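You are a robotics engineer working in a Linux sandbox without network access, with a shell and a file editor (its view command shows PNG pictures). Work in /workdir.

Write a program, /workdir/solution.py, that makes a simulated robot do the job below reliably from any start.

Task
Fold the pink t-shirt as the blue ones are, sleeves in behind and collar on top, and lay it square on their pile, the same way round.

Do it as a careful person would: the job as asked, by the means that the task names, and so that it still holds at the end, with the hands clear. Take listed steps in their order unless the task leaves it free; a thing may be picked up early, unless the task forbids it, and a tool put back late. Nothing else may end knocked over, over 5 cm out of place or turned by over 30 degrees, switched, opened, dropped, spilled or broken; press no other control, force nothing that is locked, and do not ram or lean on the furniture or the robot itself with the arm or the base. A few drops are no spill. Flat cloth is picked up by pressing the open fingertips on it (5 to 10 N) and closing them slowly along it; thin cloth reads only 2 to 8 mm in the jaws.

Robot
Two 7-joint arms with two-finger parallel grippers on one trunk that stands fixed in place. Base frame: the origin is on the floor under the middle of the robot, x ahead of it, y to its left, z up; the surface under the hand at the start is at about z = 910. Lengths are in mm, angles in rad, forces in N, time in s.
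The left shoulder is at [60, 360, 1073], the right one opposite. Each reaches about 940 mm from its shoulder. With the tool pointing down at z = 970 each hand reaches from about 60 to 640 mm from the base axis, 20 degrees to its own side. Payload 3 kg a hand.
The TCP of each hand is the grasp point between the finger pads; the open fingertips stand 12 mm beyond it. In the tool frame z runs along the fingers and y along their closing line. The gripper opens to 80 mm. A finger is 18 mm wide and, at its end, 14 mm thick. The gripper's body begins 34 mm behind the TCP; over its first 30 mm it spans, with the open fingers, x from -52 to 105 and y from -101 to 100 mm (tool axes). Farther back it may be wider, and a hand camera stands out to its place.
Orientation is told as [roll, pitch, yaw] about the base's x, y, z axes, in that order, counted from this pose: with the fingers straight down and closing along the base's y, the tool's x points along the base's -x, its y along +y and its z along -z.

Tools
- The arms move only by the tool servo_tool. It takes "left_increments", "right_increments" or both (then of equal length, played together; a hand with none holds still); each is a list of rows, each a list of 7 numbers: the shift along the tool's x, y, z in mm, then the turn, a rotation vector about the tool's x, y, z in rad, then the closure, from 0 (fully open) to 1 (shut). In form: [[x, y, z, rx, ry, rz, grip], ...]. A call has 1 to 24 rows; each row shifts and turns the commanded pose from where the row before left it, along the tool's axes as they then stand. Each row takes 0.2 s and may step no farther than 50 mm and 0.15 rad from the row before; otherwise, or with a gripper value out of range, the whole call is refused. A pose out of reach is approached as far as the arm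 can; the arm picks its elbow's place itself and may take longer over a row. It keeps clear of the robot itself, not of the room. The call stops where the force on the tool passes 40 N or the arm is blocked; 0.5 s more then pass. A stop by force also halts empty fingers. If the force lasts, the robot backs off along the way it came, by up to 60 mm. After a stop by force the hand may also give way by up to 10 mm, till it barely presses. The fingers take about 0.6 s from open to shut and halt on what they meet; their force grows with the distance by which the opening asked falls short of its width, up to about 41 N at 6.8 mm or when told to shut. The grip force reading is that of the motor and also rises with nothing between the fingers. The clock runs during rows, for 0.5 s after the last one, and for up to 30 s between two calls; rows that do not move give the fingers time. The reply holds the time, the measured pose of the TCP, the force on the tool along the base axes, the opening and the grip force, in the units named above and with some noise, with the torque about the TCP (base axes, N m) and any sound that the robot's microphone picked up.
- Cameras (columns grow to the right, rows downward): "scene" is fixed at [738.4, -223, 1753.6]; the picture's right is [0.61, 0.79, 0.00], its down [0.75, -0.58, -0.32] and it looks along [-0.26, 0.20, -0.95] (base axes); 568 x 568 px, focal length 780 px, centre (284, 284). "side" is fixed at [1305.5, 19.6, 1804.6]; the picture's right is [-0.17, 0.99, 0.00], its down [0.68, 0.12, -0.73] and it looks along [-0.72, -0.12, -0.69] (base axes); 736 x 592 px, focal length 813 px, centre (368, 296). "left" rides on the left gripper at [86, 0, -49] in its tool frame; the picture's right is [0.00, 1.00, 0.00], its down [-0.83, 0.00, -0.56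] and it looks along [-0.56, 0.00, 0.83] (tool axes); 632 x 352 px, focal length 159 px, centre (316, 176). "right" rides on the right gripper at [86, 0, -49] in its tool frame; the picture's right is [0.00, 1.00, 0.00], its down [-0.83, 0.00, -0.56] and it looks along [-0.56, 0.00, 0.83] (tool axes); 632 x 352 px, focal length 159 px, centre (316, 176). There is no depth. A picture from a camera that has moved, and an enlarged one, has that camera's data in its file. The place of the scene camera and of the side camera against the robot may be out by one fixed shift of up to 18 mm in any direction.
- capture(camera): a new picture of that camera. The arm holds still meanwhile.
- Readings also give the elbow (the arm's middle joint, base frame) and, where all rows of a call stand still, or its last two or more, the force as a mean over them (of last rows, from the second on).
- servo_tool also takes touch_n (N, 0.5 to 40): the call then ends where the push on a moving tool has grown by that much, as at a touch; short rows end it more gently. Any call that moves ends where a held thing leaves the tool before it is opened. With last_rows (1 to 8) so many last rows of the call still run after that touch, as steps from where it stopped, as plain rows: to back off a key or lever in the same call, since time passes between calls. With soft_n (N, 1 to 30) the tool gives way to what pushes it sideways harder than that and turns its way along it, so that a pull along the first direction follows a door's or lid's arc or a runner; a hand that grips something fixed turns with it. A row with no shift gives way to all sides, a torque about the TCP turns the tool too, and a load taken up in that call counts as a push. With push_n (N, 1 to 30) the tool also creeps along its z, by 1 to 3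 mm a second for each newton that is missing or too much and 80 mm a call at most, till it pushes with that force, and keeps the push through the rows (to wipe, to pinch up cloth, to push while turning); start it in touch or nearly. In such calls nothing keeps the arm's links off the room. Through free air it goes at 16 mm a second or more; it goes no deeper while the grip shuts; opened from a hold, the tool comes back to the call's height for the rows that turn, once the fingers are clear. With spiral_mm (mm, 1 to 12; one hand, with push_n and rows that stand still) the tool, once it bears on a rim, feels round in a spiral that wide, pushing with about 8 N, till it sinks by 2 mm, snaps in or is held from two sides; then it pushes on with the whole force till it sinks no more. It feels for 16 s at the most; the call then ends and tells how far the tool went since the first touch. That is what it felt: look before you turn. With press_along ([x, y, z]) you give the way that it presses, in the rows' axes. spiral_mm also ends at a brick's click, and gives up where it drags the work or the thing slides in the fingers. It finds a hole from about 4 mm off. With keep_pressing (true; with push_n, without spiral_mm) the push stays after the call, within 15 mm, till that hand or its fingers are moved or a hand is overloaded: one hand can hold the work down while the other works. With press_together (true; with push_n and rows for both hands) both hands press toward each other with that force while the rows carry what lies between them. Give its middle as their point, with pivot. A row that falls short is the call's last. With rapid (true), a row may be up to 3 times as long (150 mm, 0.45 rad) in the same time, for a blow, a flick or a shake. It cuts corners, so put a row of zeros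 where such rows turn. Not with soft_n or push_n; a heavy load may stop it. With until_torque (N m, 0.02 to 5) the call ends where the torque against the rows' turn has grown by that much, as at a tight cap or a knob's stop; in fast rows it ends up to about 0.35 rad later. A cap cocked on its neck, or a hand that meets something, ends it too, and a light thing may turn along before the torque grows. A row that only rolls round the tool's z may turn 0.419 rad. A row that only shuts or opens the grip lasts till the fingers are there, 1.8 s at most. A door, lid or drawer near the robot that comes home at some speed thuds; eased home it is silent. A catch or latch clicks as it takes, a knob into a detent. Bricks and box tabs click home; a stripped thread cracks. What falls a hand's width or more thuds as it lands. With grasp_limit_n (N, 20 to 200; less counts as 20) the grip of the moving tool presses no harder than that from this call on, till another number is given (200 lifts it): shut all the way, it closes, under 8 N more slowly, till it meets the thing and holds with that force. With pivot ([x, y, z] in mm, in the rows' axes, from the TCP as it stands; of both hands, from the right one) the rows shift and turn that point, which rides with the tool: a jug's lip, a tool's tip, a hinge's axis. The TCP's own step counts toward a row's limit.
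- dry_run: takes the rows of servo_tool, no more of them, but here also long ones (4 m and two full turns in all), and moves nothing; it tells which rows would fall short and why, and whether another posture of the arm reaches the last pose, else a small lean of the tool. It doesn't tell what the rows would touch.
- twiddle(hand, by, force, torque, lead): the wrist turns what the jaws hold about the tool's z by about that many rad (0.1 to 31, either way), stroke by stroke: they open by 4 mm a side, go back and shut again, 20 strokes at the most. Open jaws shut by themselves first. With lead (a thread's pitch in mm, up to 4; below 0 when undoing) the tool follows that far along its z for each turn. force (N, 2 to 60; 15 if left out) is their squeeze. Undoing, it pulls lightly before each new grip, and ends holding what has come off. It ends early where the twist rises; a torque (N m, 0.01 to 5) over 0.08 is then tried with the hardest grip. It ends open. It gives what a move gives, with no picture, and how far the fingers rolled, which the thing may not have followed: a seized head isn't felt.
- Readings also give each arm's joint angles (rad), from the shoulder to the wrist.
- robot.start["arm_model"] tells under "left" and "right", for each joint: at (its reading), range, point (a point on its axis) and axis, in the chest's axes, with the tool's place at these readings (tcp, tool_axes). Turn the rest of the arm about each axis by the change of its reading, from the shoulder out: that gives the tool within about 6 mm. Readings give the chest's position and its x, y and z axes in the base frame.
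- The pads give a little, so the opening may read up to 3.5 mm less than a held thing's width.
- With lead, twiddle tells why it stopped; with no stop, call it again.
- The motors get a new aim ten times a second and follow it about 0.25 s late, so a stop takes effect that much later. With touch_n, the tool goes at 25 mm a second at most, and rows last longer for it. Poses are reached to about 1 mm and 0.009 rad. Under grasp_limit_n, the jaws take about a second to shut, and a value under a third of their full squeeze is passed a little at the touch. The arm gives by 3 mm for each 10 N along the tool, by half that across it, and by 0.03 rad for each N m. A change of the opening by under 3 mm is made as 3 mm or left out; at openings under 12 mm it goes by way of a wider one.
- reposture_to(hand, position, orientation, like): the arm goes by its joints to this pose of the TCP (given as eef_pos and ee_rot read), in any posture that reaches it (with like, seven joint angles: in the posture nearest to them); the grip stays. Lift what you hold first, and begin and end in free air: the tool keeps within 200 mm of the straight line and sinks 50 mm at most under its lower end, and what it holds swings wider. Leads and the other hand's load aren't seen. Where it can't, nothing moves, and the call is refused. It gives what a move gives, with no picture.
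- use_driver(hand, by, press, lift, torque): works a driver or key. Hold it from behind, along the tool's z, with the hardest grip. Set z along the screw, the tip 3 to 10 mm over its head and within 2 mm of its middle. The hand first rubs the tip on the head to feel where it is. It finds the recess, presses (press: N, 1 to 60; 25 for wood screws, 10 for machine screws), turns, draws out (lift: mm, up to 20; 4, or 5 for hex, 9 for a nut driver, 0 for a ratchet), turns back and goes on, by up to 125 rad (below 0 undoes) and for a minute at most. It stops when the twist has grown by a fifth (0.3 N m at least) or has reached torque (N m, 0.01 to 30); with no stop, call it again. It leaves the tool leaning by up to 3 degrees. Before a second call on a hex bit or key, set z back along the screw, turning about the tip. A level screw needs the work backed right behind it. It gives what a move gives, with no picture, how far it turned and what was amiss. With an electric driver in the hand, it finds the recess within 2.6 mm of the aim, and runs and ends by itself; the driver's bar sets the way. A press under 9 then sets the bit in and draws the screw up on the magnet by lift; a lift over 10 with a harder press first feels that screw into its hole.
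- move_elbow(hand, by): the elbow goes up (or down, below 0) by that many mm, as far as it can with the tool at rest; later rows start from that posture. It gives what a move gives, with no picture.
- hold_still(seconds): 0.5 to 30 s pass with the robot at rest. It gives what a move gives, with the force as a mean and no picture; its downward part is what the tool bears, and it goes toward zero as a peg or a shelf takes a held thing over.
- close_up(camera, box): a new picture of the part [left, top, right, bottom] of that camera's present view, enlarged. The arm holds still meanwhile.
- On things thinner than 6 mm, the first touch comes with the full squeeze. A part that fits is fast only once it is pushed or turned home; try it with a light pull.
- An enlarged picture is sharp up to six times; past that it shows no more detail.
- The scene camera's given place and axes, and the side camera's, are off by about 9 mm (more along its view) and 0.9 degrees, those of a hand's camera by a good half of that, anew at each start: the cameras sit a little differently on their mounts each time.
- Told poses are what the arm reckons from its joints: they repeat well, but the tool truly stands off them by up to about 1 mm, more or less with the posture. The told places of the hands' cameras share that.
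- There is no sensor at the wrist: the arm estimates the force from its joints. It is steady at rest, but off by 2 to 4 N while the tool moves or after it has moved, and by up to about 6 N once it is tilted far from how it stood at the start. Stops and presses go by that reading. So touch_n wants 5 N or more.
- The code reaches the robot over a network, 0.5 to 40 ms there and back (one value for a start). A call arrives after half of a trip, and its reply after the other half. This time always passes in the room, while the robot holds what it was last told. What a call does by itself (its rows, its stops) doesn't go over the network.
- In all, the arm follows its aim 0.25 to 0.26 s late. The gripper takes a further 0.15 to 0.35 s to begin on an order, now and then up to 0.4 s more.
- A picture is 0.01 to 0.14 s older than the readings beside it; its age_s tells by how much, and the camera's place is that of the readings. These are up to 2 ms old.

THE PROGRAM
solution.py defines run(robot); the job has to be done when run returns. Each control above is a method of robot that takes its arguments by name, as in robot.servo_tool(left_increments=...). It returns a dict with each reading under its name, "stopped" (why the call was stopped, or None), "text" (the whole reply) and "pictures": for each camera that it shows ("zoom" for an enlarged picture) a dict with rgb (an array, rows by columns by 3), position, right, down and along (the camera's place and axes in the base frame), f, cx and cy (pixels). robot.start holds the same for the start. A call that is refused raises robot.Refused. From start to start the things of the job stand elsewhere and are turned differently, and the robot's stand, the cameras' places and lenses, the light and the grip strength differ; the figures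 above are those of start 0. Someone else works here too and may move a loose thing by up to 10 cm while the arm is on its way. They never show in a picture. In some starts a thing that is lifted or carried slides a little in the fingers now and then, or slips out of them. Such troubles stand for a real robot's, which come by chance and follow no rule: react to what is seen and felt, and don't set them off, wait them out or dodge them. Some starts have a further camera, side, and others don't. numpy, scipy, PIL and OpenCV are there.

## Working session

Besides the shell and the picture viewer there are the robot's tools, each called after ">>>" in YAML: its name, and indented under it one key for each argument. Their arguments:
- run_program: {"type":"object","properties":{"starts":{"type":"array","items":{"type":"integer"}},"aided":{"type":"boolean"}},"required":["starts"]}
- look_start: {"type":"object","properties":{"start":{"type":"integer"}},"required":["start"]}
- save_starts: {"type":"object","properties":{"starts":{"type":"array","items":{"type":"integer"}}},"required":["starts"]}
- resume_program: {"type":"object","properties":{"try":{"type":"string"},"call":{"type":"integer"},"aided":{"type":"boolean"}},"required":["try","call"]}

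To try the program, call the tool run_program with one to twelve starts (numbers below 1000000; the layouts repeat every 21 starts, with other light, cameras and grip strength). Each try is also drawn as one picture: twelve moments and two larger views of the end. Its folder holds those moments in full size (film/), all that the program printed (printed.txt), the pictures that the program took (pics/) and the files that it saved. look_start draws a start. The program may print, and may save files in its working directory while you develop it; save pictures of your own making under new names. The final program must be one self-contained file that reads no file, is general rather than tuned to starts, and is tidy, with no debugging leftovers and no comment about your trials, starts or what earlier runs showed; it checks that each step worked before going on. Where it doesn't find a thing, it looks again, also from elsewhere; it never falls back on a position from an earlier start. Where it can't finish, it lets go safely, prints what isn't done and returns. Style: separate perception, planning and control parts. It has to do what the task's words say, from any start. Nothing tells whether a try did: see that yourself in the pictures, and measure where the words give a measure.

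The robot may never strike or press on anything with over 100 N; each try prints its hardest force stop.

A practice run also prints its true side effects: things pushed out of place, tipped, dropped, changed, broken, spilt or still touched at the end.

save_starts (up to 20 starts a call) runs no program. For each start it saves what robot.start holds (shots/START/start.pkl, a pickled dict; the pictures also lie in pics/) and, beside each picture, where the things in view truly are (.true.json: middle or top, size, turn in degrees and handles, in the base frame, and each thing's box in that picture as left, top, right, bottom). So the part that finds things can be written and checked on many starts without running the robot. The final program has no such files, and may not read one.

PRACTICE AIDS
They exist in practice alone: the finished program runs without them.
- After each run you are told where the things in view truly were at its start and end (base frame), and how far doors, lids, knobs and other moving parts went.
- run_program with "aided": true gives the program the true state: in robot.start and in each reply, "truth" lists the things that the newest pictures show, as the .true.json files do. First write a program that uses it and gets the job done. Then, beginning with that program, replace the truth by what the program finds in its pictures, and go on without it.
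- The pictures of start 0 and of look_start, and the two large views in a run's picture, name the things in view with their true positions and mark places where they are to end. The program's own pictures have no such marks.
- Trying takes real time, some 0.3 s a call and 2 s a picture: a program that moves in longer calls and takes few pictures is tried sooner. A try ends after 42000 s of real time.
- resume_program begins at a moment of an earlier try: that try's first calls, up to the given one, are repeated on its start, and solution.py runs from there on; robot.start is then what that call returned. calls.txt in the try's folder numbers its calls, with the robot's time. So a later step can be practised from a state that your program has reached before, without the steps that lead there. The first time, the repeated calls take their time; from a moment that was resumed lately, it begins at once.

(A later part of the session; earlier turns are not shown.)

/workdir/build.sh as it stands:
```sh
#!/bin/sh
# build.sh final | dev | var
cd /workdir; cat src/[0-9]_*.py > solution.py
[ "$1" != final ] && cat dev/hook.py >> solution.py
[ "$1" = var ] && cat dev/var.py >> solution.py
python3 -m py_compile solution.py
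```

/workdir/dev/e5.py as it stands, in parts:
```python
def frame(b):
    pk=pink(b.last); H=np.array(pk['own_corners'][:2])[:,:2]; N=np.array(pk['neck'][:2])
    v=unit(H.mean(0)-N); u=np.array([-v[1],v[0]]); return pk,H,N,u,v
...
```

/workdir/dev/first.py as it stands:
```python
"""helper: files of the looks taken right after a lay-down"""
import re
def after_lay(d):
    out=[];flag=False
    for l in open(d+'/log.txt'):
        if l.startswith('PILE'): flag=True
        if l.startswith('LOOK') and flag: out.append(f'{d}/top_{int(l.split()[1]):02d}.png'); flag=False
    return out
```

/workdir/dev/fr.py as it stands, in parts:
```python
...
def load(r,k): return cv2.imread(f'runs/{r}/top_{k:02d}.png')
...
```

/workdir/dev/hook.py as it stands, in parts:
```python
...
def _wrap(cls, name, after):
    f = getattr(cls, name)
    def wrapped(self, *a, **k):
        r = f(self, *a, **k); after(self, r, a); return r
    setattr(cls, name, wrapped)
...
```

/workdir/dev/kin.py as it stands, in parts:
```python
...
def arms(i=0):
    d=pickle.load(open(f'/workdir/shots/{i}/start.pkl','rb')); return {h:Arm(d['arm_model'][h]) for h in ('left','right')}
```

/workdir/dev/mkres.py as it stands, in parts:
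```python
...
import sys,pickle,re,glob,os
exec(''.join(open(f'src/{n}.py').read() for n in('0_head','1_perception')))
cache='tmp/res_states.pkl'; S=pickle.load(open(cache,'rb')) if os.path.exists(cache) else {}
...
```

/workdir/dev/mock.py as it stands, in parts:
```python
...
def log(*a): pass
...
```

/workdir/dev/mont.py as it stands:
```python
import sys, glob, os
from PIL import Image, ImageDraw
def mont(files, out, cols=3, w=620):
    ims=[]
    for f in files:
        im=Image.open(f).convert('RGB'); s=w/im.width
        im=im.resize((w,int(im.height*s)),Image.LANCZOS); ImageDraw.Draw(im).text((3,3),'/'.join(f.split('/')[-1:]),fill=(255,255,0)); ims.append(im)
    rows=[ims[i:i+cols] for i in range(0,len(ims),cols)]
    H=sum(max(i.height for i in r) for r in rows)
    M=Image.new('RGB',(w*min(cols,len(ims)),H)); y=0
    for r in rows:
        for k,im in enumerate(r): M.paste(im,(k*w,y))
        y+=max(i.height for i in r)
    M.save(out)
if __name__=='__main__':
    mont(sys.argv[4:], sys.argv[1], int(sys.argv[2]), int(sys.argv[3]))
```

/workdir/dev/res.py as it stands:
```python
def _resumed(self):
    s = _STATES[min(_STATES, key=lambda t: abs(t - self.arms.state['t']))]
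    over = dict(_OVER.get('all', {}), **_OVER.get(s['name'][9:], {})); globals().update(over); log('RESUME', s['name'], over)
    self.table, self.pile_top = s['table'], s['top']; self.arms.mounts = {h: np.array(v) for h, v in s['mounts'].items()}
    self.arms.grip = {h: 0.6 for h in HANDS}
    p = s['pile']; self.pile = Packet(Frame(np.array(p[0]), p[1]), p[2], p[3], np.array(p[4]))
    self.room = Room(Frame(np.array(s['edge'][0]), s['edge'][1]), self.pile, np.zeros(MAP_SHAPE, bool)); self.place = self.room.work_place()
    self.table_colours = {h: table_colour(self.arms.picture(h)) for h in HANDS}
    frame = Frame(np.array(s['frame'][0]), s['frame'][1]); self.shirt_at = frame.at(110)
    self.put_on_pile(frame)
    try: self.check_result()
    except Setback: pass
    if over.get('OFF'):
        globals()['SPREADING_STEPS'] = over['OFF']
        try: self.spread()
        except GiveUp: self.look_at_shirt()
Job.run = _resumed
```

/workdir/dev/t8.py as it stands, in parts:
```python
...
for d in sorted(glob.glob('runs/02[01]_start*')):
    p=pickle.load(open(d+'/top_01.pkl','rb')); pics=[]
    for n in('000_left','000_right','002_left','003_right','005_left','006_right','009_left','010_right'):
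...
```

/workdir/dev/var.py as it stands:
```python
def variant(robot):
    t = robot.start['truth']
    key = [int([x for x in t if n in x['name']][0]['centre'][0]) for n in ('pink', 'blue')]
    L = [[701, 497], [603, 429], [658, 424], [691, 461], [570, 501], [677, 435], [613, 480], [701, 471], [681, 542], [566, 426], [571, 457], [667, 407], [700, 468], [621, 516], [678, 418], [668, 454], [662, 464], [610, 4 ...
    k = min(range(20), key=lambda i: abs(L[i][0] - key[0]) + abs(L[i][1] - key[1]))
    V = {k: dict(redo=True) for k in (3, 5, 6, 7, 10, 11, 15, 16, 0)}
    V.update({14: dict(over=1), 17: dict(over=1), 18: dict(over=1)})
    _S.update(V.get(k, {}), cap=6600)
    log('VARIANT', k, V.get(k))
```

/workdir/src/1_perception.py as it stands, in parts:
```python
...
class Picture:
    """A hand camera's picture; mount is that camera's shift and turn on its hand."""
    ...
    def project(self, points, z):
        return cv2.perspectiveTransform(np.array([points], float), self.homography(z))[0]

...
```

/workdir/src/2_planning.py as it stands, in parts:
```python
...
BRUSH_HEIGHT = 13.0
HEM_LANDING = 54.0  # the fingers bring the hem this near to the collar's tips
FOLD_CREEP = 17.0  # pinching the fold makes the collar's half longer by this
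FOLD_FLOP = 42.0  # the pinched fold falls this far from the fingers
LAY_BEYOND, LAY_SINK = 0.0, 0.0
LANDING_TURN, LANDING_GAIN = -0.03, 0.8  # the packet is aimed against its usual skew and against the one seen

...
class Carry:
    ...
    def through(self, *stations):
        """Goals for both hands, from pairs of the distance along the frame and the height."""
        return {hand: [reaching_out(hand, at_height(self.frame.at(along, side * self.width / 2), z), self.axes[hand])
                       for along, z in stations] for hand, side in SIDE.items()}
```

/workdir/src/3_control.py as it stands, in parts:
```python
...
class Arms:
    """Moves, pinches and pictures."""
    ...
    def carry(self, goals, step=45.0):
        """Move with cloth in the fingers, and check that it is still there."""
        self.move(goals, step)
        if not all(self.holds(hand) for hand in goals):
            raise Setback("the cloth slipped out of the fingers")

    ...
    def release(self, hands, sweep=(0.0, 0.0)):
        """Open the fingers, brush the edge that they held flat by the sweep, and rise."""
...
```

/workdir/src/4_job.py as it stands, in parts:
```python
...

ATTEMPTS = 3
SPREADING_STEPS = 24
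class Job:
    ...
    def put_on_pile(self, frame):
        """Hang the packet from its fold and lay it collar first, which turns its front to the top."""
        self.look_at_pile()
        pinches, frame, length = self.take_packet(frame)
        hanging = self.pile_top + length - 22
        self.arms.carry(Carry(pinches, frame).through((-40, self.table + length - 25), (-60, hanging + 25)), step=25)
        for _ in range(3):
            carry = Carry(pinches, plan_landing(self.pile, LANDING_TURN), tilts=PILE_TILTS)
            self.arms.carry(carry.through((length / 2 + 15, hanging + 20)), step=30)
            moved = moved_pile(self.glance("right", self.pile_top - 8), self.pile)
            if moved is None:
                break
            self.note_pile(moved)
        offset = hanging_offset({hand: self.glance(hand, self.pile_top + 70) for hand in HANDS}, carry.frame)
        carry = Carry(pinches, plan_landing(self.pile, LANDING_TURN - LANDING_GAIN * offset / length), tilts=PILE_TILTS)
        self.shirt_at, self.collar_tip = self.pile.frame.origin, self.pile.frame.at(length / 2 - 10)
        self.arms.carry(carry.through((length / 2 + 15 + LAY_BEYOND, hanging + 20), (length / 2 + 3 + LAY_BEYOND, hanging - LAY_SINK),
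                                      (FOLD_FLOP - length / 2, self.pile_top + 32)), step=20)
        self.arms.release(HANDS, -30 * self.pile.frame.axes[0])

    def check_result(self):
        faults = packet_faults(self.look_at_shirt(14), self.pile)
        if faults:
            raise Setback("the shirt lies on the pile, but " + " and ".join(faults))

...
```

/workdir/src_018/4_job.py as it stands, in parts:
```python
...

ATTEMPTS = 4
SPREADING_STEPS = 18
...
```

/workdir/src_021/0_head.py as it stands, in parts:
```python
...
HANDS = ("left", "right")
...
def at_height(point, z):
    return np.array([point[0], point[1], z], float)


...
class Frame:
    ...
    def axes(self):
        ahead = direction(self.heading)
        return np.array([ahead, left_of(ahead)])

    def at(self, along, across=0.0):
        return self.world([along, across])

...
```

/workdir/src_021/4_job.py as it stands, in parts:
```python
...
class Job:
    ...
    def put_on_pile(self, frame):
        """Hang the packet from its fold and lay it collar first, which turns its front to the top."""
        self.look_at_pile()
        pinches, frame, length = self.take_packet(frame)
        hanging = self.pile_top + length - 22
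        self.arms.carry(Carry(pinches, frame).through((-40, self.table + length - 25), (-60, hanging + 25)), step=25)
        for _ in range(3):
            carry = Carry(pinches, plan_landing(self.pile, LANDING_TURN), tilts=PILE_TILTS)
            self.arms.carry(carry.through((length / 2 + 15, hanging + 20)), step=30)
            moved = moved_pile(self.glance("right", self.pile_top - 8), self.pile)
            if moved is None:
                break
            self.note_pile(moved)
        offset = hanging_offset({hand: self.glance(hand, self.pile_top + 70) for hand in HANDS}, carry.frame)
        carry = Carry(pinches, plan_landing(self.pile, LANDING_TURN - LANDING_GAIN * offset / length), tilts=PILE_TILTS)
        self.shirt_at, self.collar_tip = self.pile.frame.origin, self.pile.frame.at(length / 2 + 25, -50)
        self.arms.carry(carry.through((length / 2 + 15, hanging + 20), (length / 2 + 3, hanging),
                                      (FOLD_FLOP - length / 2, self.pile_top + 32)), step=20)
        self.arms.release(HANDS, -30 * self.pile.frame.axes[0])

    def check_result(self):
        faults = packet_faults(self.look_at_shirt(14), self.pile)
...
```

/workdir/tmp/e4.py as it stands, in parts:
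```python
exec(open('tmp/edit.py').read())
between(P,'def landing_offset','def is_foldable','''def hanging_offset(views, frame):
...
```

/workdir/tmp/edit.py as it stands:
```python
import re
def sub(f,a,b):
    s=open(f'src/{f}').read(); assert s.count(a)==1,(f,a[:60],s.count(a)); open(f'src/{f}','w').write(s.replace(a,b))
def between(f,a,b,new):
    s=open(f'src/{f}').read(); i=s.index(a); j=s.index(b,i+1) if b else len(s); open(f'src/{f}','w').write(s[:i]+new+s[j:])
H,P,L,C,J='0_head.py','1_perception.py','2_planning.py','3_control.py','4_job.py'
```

>>> resume_program:
  try: "021_start53"
  call: 146
  aided: true

```text
start 53: the program ran to its end; ended at 300 s after 48 calls; force stops 0; side effects: none; picture: runs/022_start53/film.png
truly, at the start (base frame, mm): pink t-shirt middle [667.0, 33.0, 944.0], its own corners (two of the hem, then the upper outer ends) [[607.0, 56.0, 912.0], [662.0, 41.0, 911.0], [667.0, -68.0, 911.0], [650.0, 116.0, 911.0]], the middle of its top edge [745.0, -13.0, 911.0], 20% lying open; folded blue t-shirt middle [407.0, 303.0, 941.0], turned -89.0 degrees; folded blue t-shirt middle [417.0, 307.0, 920.0], turned -91.0 degrees
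truly, at the end (base frame, mm): pink t-shirt middle [448.0, -84.0, 935.0], its own corners (two of the hem, then the upper outer ends) [[502.0, -170.0, 914.0], [470.0, -183.0, 914.0], [491.0, -72.0, 917.0], [483.0, -76.0, 925.0]], the middle of its top edge [425.0, 104.0, 919.0], 26% lying open; folded blue t-shirt middle [386.0, 297.0, 941.0], turned -96.0 degrees; folded blue t-shirt middle [396.0, 295.0, 920.0], turned -98.0 degrees
```

>>> resume_program:
  try: "021_start58"
  call: 115
  aided: true

```text
start 58: the program ran to its end; ended at 258 s after 48 calls; force stops 0; side effects: none; picture: runs/023_start58/film.png
truly, at the start (base frame, mm): pink t-shirt middle [662.0, 26.0, 944.0], its own corners (two of the hem, then the upper outer ends) [[600.0, 14.0, 912.0], [654.0, 30.0, 911.0], [716.0, -60.0, 911.0], [605.0, 87.0, 911.0]], the middle of its top edge [753.0, 28.0, 911.0], 20% lying open; folded blue t-shirt middle [464.0, 306.0, 941.0], turned -91.0 degrees; folded blue t-shirt middle [474.0, 308.0, 920.0], turned -93.0 degrees
truly, at the end (base frame, mm): pink t-shirt middle [475.0, -101.0, 931.0], its own corners (two of the hem, then the upper outer ends) [[545.0, -212.0, 912.0], [452.0, -273.0, 914.0], [564.0, -76.0, 911.0], [508.0, -135.0, 935.0]], the middle of its top edge [457.0, 36.0, 912.0], 29% lying open; folded blue t-shirt middle [448.0, 311.0, 941.0], turned -86.0 degrees; folded blue t-shirt middle [461.0, 318.0, 920.0], turned -89.0 degrees
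```

```bash
ls -d /workdir/runs/022* /workdir/runs/023* 2>/dev/null
```

```text
/workdir/runs/022_start53
/workdir/runs/023_start58
```

```bash
cd /workdir && for d in runs/022_start53 runs/023_start58; do echo == $d; cut -c1-200 $d/log.txt | grep -v "look\]" ; done; python3 dev/fin.py 022 023; python3 dev/seq.py 290 5 520 runs/021_start53/top_10.png runs/022_start53/top_0*.png - runs/021_start58/top_08.png runs/023_start58/top_0*.png
```

```text
== runs/022_start53
RESUME 021_start53 {'LAY_BEYOND': 20, 'LAY_SINK': 30, 'OFF': 1}
LOOK 1 call 10 area 39951 collar False hem False flat False {'collar': 663, 'side': 510, 'corner': 396, 'hem': 575} -inf (0.27, 951.0)
11[take/hover] t=242.0 w=2814  |l [448, -8, 1004] F[-1, -1, -1] 49.6 |r [523, -172, 1005] F[-2, 0, 0] 50.0 
STILL True 1.0 0.0
STILL True 1.0 0.0
14[take/pinch] t=244.0 w=2837  |l [453, -22, 934] F[-1, -3, 1] 49.6 |r [517, -164, 935] F[0, 0, 1] 50.0 
15[take/pinch] t=245.1 w=2858  |l [454, -24, 930] F[-1, -1, 4] 49.6 |r [518, -164, 932] F[-2, 0, 5] 50.0 
16[take/pinch] t=248.2 w=2921  |l [436, -33, 930] F[0, 0, 7] 7.6 |r [499, -172, 932] F[1, 0, 7] 7.6 
17[take_packet/carry] t=249.3 w=2944  |l [417, -38, 995] F[0, -1, -2] 7.3 |r [482, -178, 997] F[-2, 1, 0] 7.3 
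LENGTH 234.8790627389447
18[put_on_pile/carry] t=252.5 w=3001  |l [319, -82, 1191] F[0, -1, -2] 7.3 |r [383, -224, 1190] F[-4, 1, 0] 7.3 
19[put_on_pile/carry] t=257.0 w=3086  |l [543, 378, 1184] F[0, -2, -1] 7.3 |r [542, 223, 1185] F[-2, 1, -1] 7.1 
PILE [-0.1 -0.1] 0.014 None
OFFSET 22 6.6
23[put_on_pile/carry] t=262.0 w=3204  |l [340, 379, 984] F[1, -2, 1] 7.3 |r [334, 227, 984] F[-2, -1, 3] 7.1 
24[put_on_pile/release] t=269.1 w=3330  |l [309, 385, 1076] F[1, -2, -1] 32.3 |r [303, 218, 1075] F[0, -1, 0] 32.1 
LOOK 2 call 31 area 40760 collar True hem False flat False {'collar': 0, 'side': 0, 'corner': 0, 'hem': 0} -inf (0.28, 987.0)
RESULT good
LOOK 3 call 35 area 42516 collar True hem False flat False {'collar': 0, 'side': 0, 'corner': 0, 'hem': 0} -inf (0.28, 987.0)
STEP hang
36[take/hover] t=277.8 w=3350  |l [498, 309, 1045] F[0, 0, 0] 52.1 |r [430, -520, 1250] F[-3, -1, -1] 32.1 
STILL True 0.97 0.0
38[take/pinch] t=278.9 w=3357  |l [497, 309, 972] F[0, -2, -1] 52.1 |r [430, -520, 1250] F[-4, -1, 0] 32.1 
39[take/pinch] t=280.0 w=3373  |l [498, 309, 966] F[-1, 0, 8] 52.1 |r [430, -520, 1250] F[-3, 0, 0] 32.1 
40[take/pinch] t=282.9 w=3413  |l [497, 309, 966] F[0, 1, 7] 2.3 |r [430, -520, 1250] F[-3, 0, 0] 32.1 
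41[hang/draw_out] t=283.6 w=3422  |l [497, 309, 992] F[0, -1, -1] 2.3 |r [430, -520, 1250] F[-2, -1, 0] 32.1 
42[draw_out/carry] t=289.2 w=3485  |l [519, -152, 1339] F[1, -3, -2] 2.3 |r [430, -520, 1250] F[-3, 2, 0] 32.1 
43[draw_out/carry] t=291.9 w=3513  |l [418, 80, 934] F[-1, -1, 0] 2.3 |r [430, -521, 1250] F[-1, 0, 0] 32.1 
44[hang/release] t=294.6 w=3545  |l [418, 81, 1025] F[1, -2, -1] 32.3 |r [430, -521, 1250] F[-1, 0, 1] 32.1 
LOOK 4 call 47 area 34294 collar False hem False flat False {'collar': 280, 'side': 406, 'corner': 469, 'hem': 559} -inf (0.26, 984.0)
SETBACK The pink t-shirt is folded and lies on the pile.
48[_run_code/stand_clear] t=299.9 w=3557  |l [430, 340, 1249] F[-1, -1, 0] 32.3 |r [429, -520, 1247] F[-1, 0, 1] 31.9 
== runs/023_start58
RESUME 021_start58 {'LAY_BEYOND': 20, 'LAY_SINK': 30, 'OFF': 1}
LOOK 1 call 10 area 38378 collar True hem False flat False {'collar': 0, 'side': 0, 'corner': 0, 'hem': 0} -inf (0.26, 954.0)
11[take/hover] t=198.3 w=1468  |l [526, -76, 1003] F[1, 1, 0] 49.9 |r [598, -244, 1004] F[-1, 2, -1] 49.9 
STILL True 1.0 0.0
STILL True 0.89 0.0
14[take/pinch] t=199.7 w=1483  |l [534, -92, 934] F[1, 0, 2] 50.2 |r [593, -234, 935] F[1, 1, 1] 49.9 
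15[take/pinch] t=200.8 w=1501  |l [534, -92, 932] F[2, 1, 5] 49.9 |r [593, -233, 932] F[1, 1, 4] 49.9 
16[take/pinch] t=203.7 w=1549  |l [515, -101, 933] F[4, 1, 5] 8.4 |r [574, -241, 931] F[1, 2, 7] 8.1 
17[take_packet/carry] t=205.6 w=1576  |l [497, -105, 996] F[3, 1, 0] 8.1 |r [556, -246, 996] F[1, 1, -1] 7.8 
LENGTH 237.4108985633605
18[put_on_pile/carry] t=208.1 w=1608  |l [396, -146, 1194] F[2, 0, 0] 8.1 |r [456, -290, 1193] F[0, 1, 0] 7.8 
19[put_on_pile/carry] t=212.7 w=1679  |l [601, 374, 1186] F[3, 0, 0] 7.8 |r [596, 221, 1188] F[0, 2, -1] 7.4 
PILE [-0.8  1.2] -0.371 None
OFFSET 22 6.7
23[put_on_pile/carry] t=217.9 w=1765  |l [394, 382, 984] F[3, 0, 1] 8.1 |r [382, 230, 987] F[0, 1, 1] 7.1 
24[put_on_pile/release] t=220.9 w=1802  |l [364, 389, 1076] F[1, 2, 0] 31.9 |r [352, 221, 1079] F[0, 1, -1] 32.2 
LOOK 2 call 31 area 40084 collar False hem False flat False {'collar': 0, 'side': 0, 'corner': 0, 'hem': 0} -inf (0.27, 995.0)
RESULT the shirt lies on the pile, but its collar is not on top in the middle
LOOK 3 call 35 area 41871 collar False hem False flat False {'collar': 0, 'side': 0, 'corner': 0, 'hem': 0} -inf (0.27, 995.0)
STEP hang
36[take/hover] t=229.9 w=1817  |l [551, 304, 1044] F[2, 0, -1] 52.1 |r [430, -520, 1250] F[0, 2, 0] 32.2 
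STILL True 1.0 0.0
38[take/pinch] t=231.1 w=1823  |l [551, 306, 974] F[1, 1, 0] 52.1 |r [430, -520, 1250] F[-1, 1, -1] 32.2 
39[take/pinch] t=232.2 w=1837  |l [551, 306, 970] F[2, 1, 3] 52.1 |r [430, -520, 1250] F[0, 1, -1] 32.2 
40[take/pinch] t=240.3 w=1951  |l [551, 305, 968] F[0, 1, 7] 7.1 |r [430, -520, 1250] F[0, 2, 0] 32.2 
41[hang/draw_out] t=241.5 w=1967  |l [551, 306, 995] F[1, 1, 0] 3.7 |r [430, -520, 1250] F[0, 0, 1] 32.2 
42[draw_out/carry] t=247.0 w=2025  |l [577, -236, 1370] F[0, 1, 0] 3.4 |r [430, -520, 1250] F[1, 1, 0] 32.2 
43[draw_out/carry] t=249.9 w=2052  |l [468, 24, 936] F[2, 0, 2] 3.1 |r [430, -520, 1250] F[0, 1, 0] 32.2 
44[hang/release] t=252.4 w=2074  |l [468, 23, 1026] F[1, 1, 0] 31.9 |r [431, -520, 1250] F[1, 0, 0] 32.2 
LOOK 4 call 47 area 41034 collar True hem False flat False {'collar': 0, 'side': 0, 'corner': 0, 'hem': 0} -inf (0.29, 976.0)
SETBACK The pink t-shirt is folded and lies on the pile.
48[_run_code/stand_clear] t=258.1 w=2083  |l [430, 341, 1250] F[0, 0, 1] 31.9 |r [429, -520, 1246] F[-1, 1, 0] 32.2 
022s53 227x192 off [20  0] -2deg pile [-19  -2] out 3 fill 0.94 fl [-150   -3] cr 0.022 987.0 []
023s58 229x188 off [9 6] -0deg pile [-14  -1] out 3 fill 0.93 fl [-116    1] cr 0.000 995.0 ['its collar i']
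```

View /workdir/tmp/a.png

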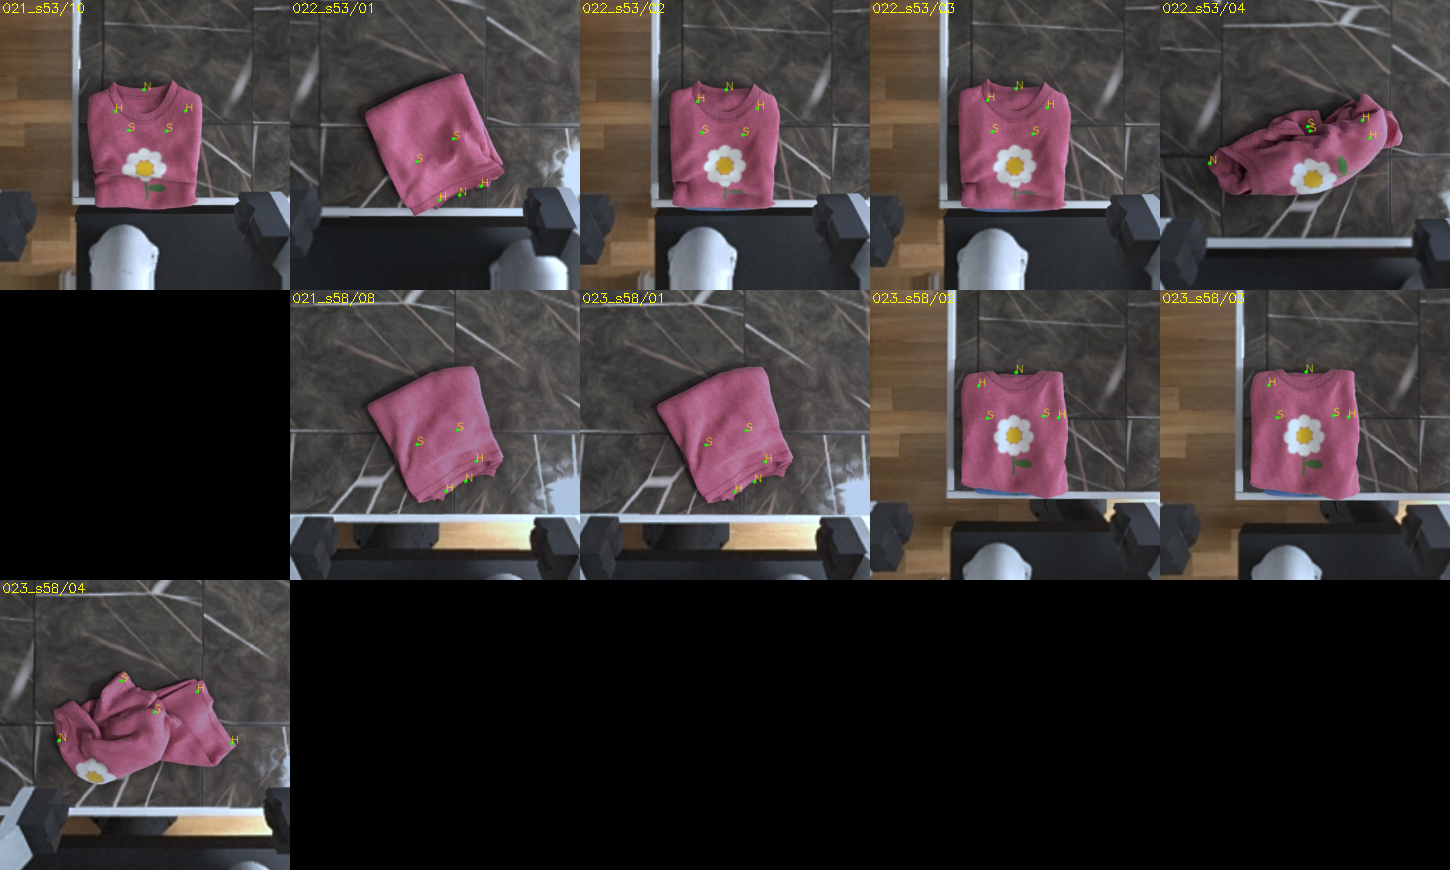

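```bash
cd /workdir
cat >> dev/res.py <<'E'
def _look_around(job, tag):
    r = job.arms.robot
    for h in HANDS: cv2.imwrite(f'd_{tag}_{h[0]}.png', r.capture(camera=h)['pictures'][h]['rgb'][..., ::-1])
    for cam in ('scene', 'side'):
        try: p = r.capture(camera=cam)['pictures'][cam]
        except Exception: continue
        q = at_height(job.pile.frame.at(-30), 1000 if tag != 'hang' else 1080) - np.array(p['position'])
        u = np.array([q @ p['right'], q @ p['down']]) / (q @ p['along']) * p['f'] + [p['cx'], p['cy']]
        size = np.array(p['rgb'].shape[1::-1]); a = np.clip(u - 120, 0, size - 240).astype(int)
        cv2.imwrite(f'd_{tag}_{cam}.png', r.close_up(camera=cam, box=[int(v) for v in (*a, *(a + 240))])['pictures']['zoom']['rgb'][..., ::-1])
_release = Arms.release
def _rel(self, hands, sweep=(0.0, 0.0)):
    if globals().get('DIAG') and len(hands) == 2: _look_around(_S['job'], 'down')
    _release(self, hands, sweep)
    if globals().get('DIAG') and len(hands) == 2: _look_around(_S['job'], 'free')
Arms.release = _rel
_wrap(Job, 'take_packet', lambda j, r, a: _S.update(job=j))
E
python3 dev/mkres.py "{'all':dict(DIAG=1)}"; ls runs/022_start53/pics | tr '\n' ' '
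```

```text
{'021_start53': 146, '021_start58': 115, '021_start48': 104, '021_start47': 126, '021_start49': 124, '021_start52': 132}
175_left.json 175_left.png 176_right.json 176_right.png 178_left.json 178_left.png 179_zoom.json 179_zoom.png 180_zoom.json 180_zoom.png 182_right.json 182_right.png 183_zoom.json 183_zoom.png 184_zoom.json 184_zoom.png 187_left.json 187_left.png 188_right.json 188_right.png 196_right.json 196_right.png 197_left.json 197_left.png 198_right.json 198_right.png 201_left.json 201_left.png 202_right.json 202_right.png 203_scene.json 203_scene.png 205_left.json 205_left.png 206_zoom.json 206_zoom.png 207_zoom.json 207_zoom.png 209_left.json 209_left.png 210_zoom.json 210_zoom.png 211_zoom.json 211_zoom.png 213_left.json 213_left.png 223_right.json 223_right.png 224_zoom.json 224_zoom.png 
```

>>> resume_program:
  try: "021_start53"
  call: 146
  aided: true

```text
start 53: the program ran to its end; ended at 279 s after 44 calls; force stops 0; side effects: none; picture: runs/024_start53/film.png
truly, at the start (base frame, mm): pink t-shirt middle [667.0, 33.0, 944.0], its own corners (two of the hem, then the upper outer ends) [[607.0, 56.0, 912.0], [662.0, 41.0, 911.0], [667.0, -68.0, 911.0], [650.0, 116.0, 911.0]], the middle of its top edge [745.0, -13.0, 911.0], 20% lying open; folded blue t-shirt middle [407.0, 303.0, 941.0], turned -89.0 degrees; folded blue t-shirt middle [417.0, 307.0, 920.0], turned -91.0 degrees
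truly, at the end (base frame, mm): pink t-shirt middle [395.0, 303.0, 967.0], its own corners (two of the hem, then the upper outer ends) [[463.0, 359.0, 956.0], [468.0, 247.0, 967.0], [430.0, 336.0, 962.0], [430.0, 271.0, 982.0]], the middle of its top edge [515.0, 304.0, 952.0], 28% lying open; folded blue t-shirt middle [401.0, 304.0, 941.0], turned -88.0 degrees; folded blue t-shirt middle [411.0, 309.0, 920.0], turned -91.0 degrees
```

```bash
cd /workdir && cut -c1-170 runs/024_start53/log.txt | grep -v "look\]" | tail -14; python3 dev/fin.py 024; ls runs/024_start53/d_*; python3 dev/mont.py tmp/a.png 3 500 runs/024_start53/d_down_*.png runs/024_start53/d_free_*.png
```

```text
15[take/pinch] t=246.8 w=141  |l [454, -24, 930] F[-1, 0, 5] 49.8 |r [518, -164, 932] F[-2, -2, 3] 50.0 
16[take/pinch] t=249.9 w=189  |l [436, -33, 930] F[2, 0, 7] 7.6 |r [498, -172, 932] F[0, 1, 7] 7.3 
17[take_packet/carry] t=251.0 w=207  |l [417, -38, 995] F[1, -1, -2] 7.3 |r [481, -179, 997] F[0, -1, 0] 7.1 
LENGTH 234.61693511367517
18[put_on_pile/carry] t=253.9 w=249  |l [318, -82, 1190] F[0, -2, -2] 7.3 |r [383, -224, 1189] F[-1, 2, 1] 7.1 
19[put_on_pile/carry] t=258.8 w=321  |l [544, 378, 1185] F[0, -1, -2] 7.3 |r [544, 222, 1188] F[-2, 0, -1] 7.1 
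PILE [ 0.  -0.1] 0.007 None
OFFSET 22 3.8
23[put_on_pile/carry] t=264.3 w=423  |l [338, 380, 984] F[1, -1, 0] 7.3 |r [335, 227, 983] F[-2, 0, 3] 7.1 
30[_rel/release] t=271.6 w=542  |l [308, 386, 1077] F[0, 0, -1] 32.3 |r [304, 218, 1075] F[-1, -1, 1] 32.1 
LOOK 2 call 43 area 42381 collar True hem False flat False {'collar': 0, 'side': 0, 'corner': 0, 'hem': 0} -inf (0.28, 991.0)
RESULT good
SETBACK The pink t-shirt is folded and lies on the pile.
44[_run_code/stand_clear] t=279.4 w=560  |l [430, 339, 1250] F[0, 0, -1] 31.9 |r [429, -520, 1250] F[-1, 0, 0] 32.1 
024s53 235x192 off [8 1] -1deg pile [-9 -1] out 4 fill 0.94 fl [-153   -2] cr 0.011 991.0 []
runs/024_start53/d_down_l.png
runs/024_start53/d_down_r.png
runs/024_start53/d_down_scene.png
runs/024_start53/d_down_side.png
runs/024_start53/d_free_l.png
runs/024_start53/d_free_r.png
runs/024_start53/d_free_scene.png
runs/024_start53/d_free_side.png
```

View /workdir/tmp/a.png

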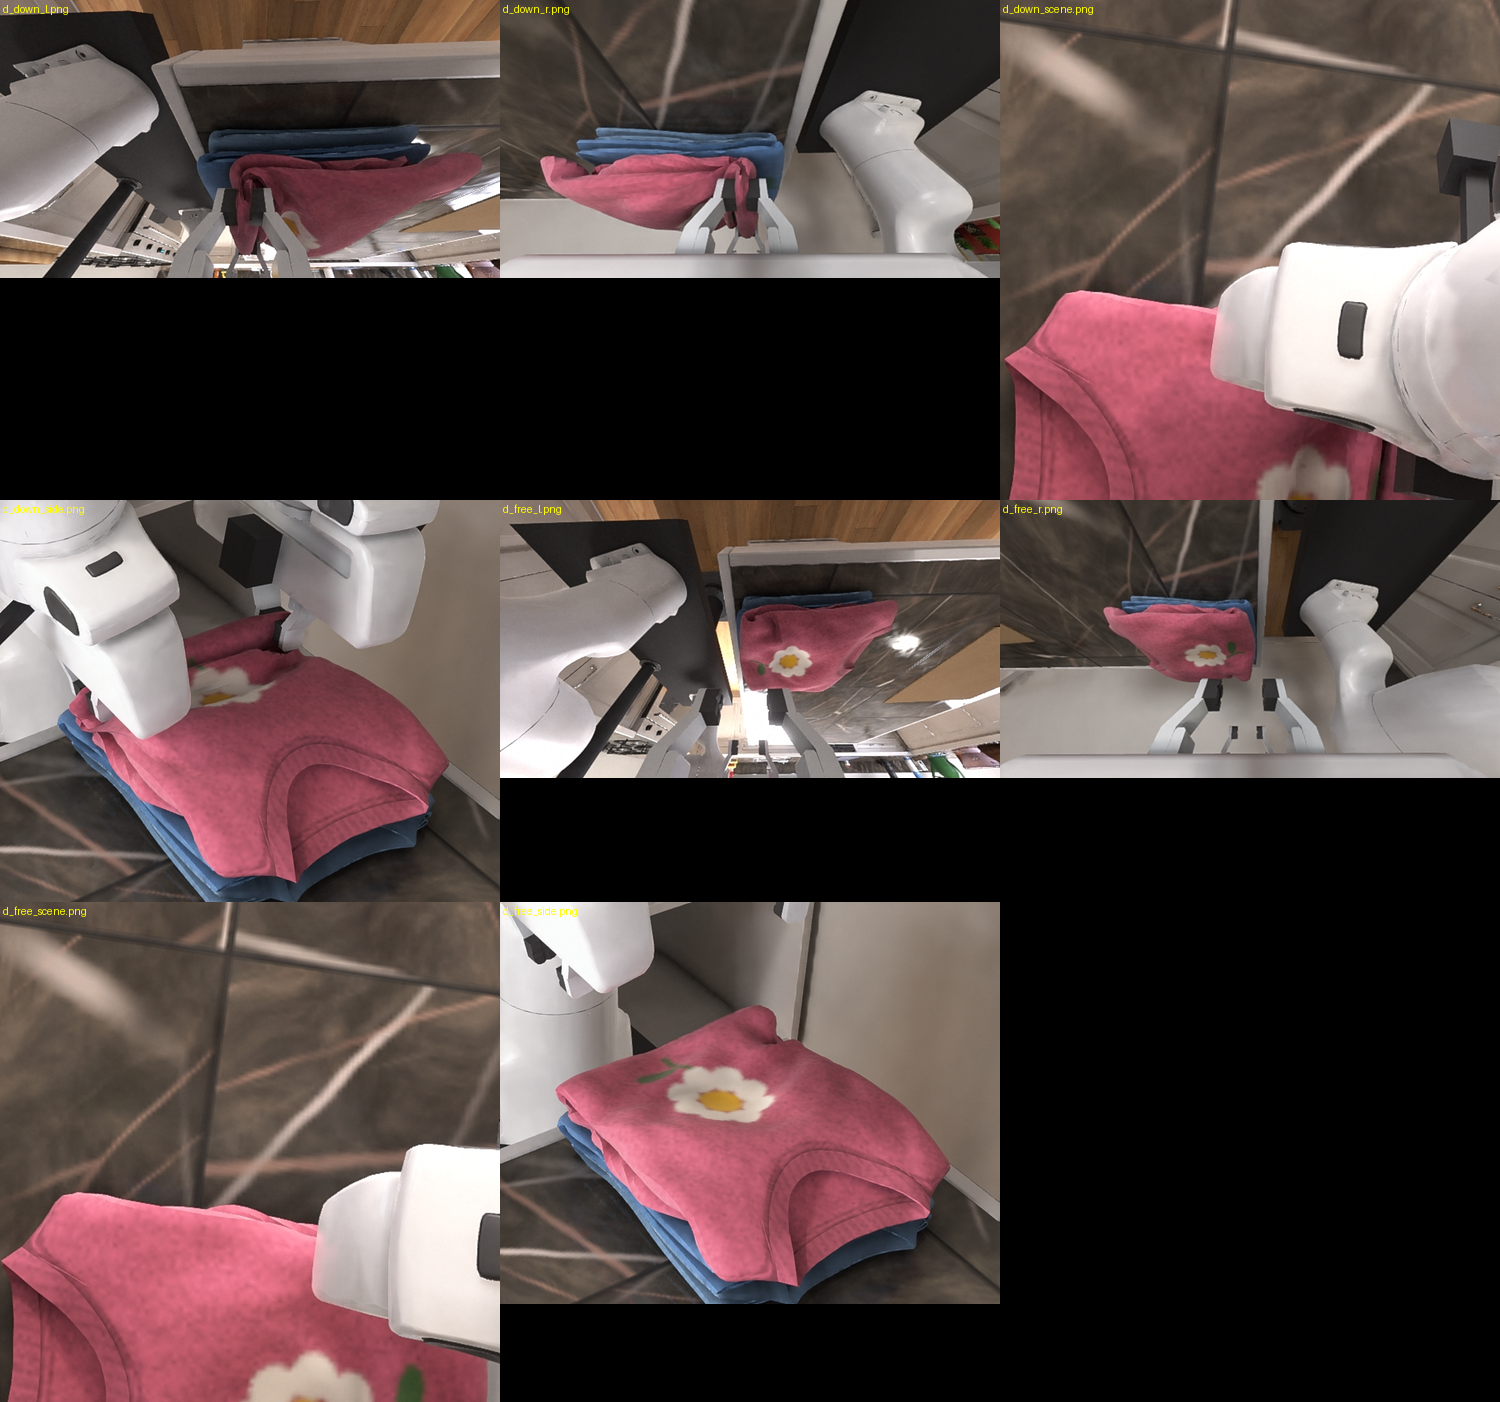

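```bash
cd /workdir && python3 dev/mont.py tmp/a.png 3 500 runs/021_start53/pics/000_scene.png $(ls runs/024_start53/pics/*_side.png | tail -1) runs/021_start45/pics/000_side.png runs/021_start53/pics/000_left.png runs/021_start53/pics/002_left.png runs/021_start53/pics/003_right.png
```

```text
(no output)
```

View /workdir/tmp/a.png

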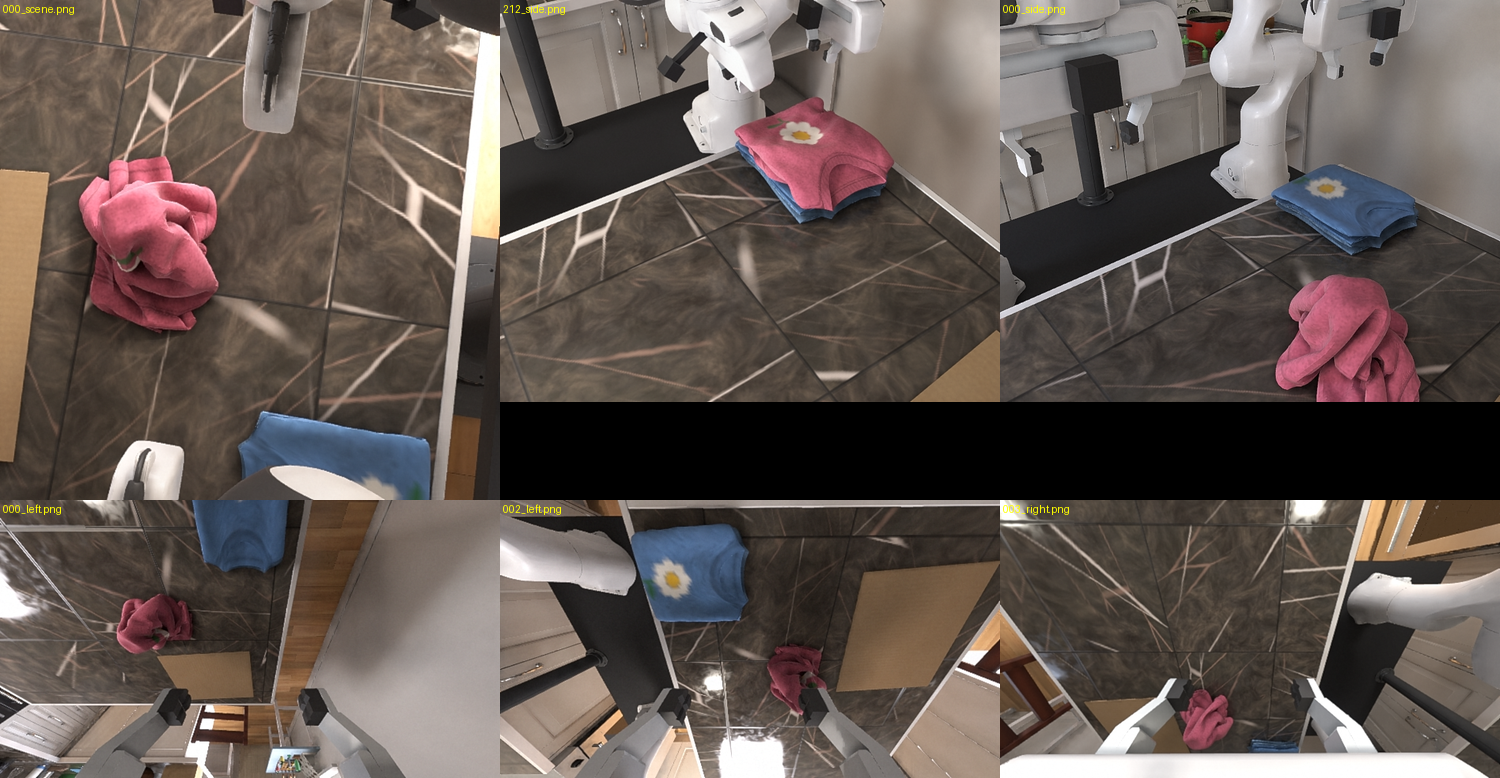

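```bash
cd /workdir && python3 - <<'E'
import json,glob,pickle
exec(''.join(open(f'src/{n}.py').read() for n in('0_head','1_perception')))
o=[]
for d in('runs/021_start53','runs/021_start45','runs/021_start48','runs/021_start60'):
    p=pickle.load(open(d+'/top_01.pkl','rb'))
    j=json.load(open(d+'/pics/000_left.json')); j['rgb']=cv2.imread(d+'/pics/000_left.png'); P=Picture('left',j,p['mounts']['left'])
    X,Y=np.meshgrid(np.arange(1500,-200,-5.),np.arange(1500,0,-5.),indexing='ij')
    u=P.project(np.dstack([X,Y]).reshape(-1,2),0).reshape(X.shape+(2,)).astype('f4'); w=cv2.remap(P.rgb,u[...,0],u[...,1],1)
    for y in range(200,1500,200): cv2.line(w,((1500-y)//5,0),((1500-y)//5,15),(0,255,0)); cv2.putText(w,str(y),((1500-y)//5-12,26),0,.3,(0,255,0))
    cv2.putText(w,f"{d[-7:]} pile y {p['pile'][0][1]:.0f} cam {np.int_(P.origin)}",(2,330),0,.35,(0,255,255)); o.append(w)
cv2.imwrite('tmp/a.png',np.hstack(o))
E
```

```text
(no output)
```

View /workdir/tmp/a.png

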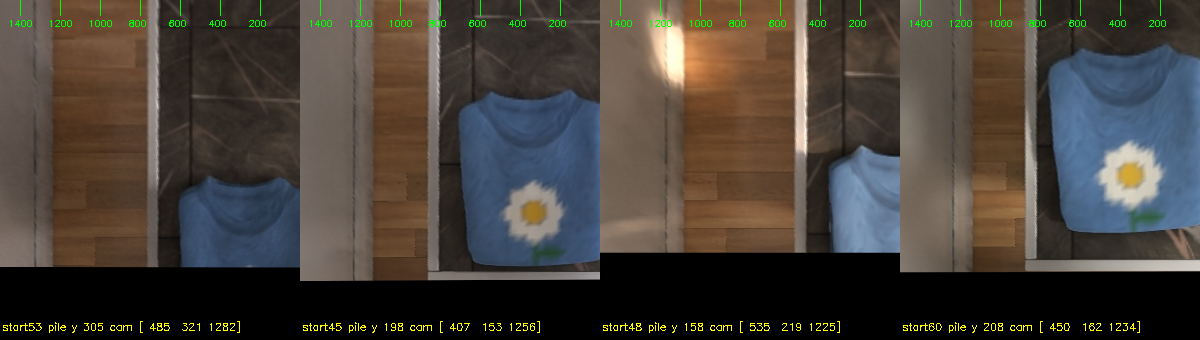

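```bash
cd /workdir && python3 - <<'E'
exec(open('tmp/edit.py').read())
between(J,'        self.arms.carry(carry.through((length / 2 + 15 + LAY_BEYOND','    def check_result','''        self.arms.carry(carry.through((length / 2 + 15, hanging + 20), (length / 2 + 3, hanging),
                                      (FOLD_FLOP - length / 2, self.pile_top + LAY_END)), step=20)
        self.arms.release(HANDS, -LAY_SWEEP * self.pile.frame.axes[0])

''')
sub(L,'LAY_BEYOND, LAY_SINK = 0.0, 0.0\n','LAY_END, LAY_SWEEP = 32.0, 30.0\n')
E
python3 dev/mkres.py "{'all':dict(DIAG=1,LAY_END=52,FOLD_FLOP=56,LAY_SWEEP=45)}"
```

```text
{'021_start53': 146, '021_start58': 115, '021_start48': 104, '021_start47': 126, '021_start49': 124, '021_start52': 132}
```

>>> resume_program:
  try: "021_start53"
  call: 146
  aided: true

```text
start 53: the program ran to its end; ended at 274 s after 44 calls; force stops 0; side effects: none; picture: runs/025_start53/film.png
truly, at the start (base frame, mm): pink t-shirt middle [667.0, 33.0, 944.0], its own corners (two of the hem, then the upper outer ends) [[607.0, 56.0, 912.0], [662.0, 41.0, 911.0], [667.0, -68.0, 911.0], [650.0, 116.0, 911.0]], the middle of its top edge [745.0, -13.0, 911.0], 20% lying open; folded blue t-shirt middle [407.0, 303.0, 941.0], turned -89.0 degrees; folded blue t-shirt middle [417.0, 307.0, 920.0], turned -91.0 degrees
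truly, at the end (base frame, mm): pink t-shirt middle [409.0, 299.0, 967.0], its own corners (two of the hem, then the upper outer ends) [[487.0, 371.0, 953.0], [478.0, 239.0, 961.0], [439.0, 326.0, 956.0], [468.0, 273.0, 974.0]], the middle of its top edge [528.0, 292.0, 937.0], 29% lying open; folded blue t-shirt middle [407.0, 303.0, 941.0], turned -89.0 degrees; folded blue t-shirt middle [417.0, 307.0, 920.0], turned -91.0 degrees
```

```bash
cd /workdir; python3 dev/fin.py 025; python3 dev/end.py 025 1 0.7; cp tmp/a.png tmp/b.png; python3 dev/mont.py tmp/a.png 4 380 runs/025_start53/d_down_l.png runs/025_start53/d_down_side.png runs/025_start53/d_free_side.png tmp/b.png
```

```text
025s53 240x193 off [14 -1] -1deg pile [-3 -2] out 8 fill 0.93 fl [-144   -5] cr 0.001 998.0 []
```

View /workdir/tmp/a.png

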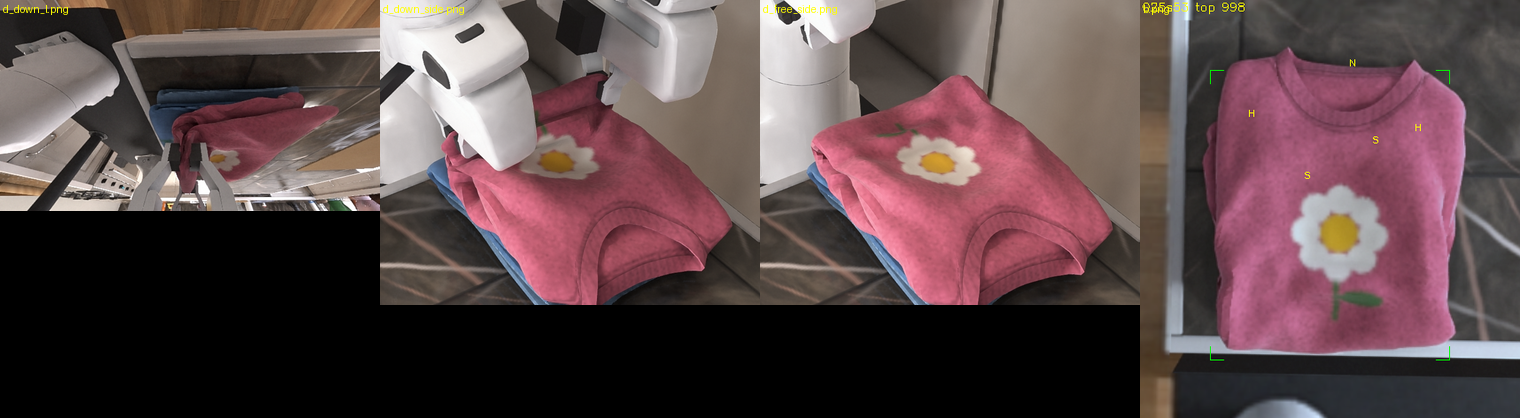

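```bash
cd /workdir && python3 - <<'E'
exec(open('tmp/edit.py').read())
between(J,'        self.arms.carry(carry.through((length / 2 + 15, hanging + 20), (length / 2 + 3','    def check_result','''        self.arms.carry(carry.through((length / 2 + 2, hanging + 20), (length / 2 - 10, hanging),
                                      (FOLD_FLOP - length / 2, self.pile_top + LAY_END)), step=20)
        self.arms.release(HANDS, -45 * self.pile.frame.axes[0])

''')
sub(J,'self.arms.carry(carry.through((length / 2 + 15, hanging + 20)), step=30)','self.arms.carry(carry.through((length / 2 + 2, hanging + 20)), step=30)')
sub(L,'LAY_END, LAY_SWEEP = 32.0, 30.0\n','LAY_END = 52.0  # lower than this above the pile, the fingers would dent the packet\n')
sub(L,'FOLD_FLOP = 42.0','FOLD_FLOP = 44.0')
sub(L,'HEM_LANDING = 54.0','HEM_LANDING = 46.0')
sub(J,'ATTEMPTS = 3','ATTEMPTS = 4')
s=open('dev/var.py').read(); i=s.index('    V = {'); 
open('dev/var.py','w').write(s[:i]+"    V = {k: dict(redo=True) for k in range(20)}\n    _S.update(V.get(k, {}), cap=9800)\n    log('VARIANT', k, V.get(k))\n")
E
./build.sh var && python3 dev/mock.py 019_start27 1,2,3,4,5,6,7,8 ""
```

```text
 rows 484 out of reach [('right', (np.int64(750), np.int64(-150), np.int64(1000)), 705)]
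```

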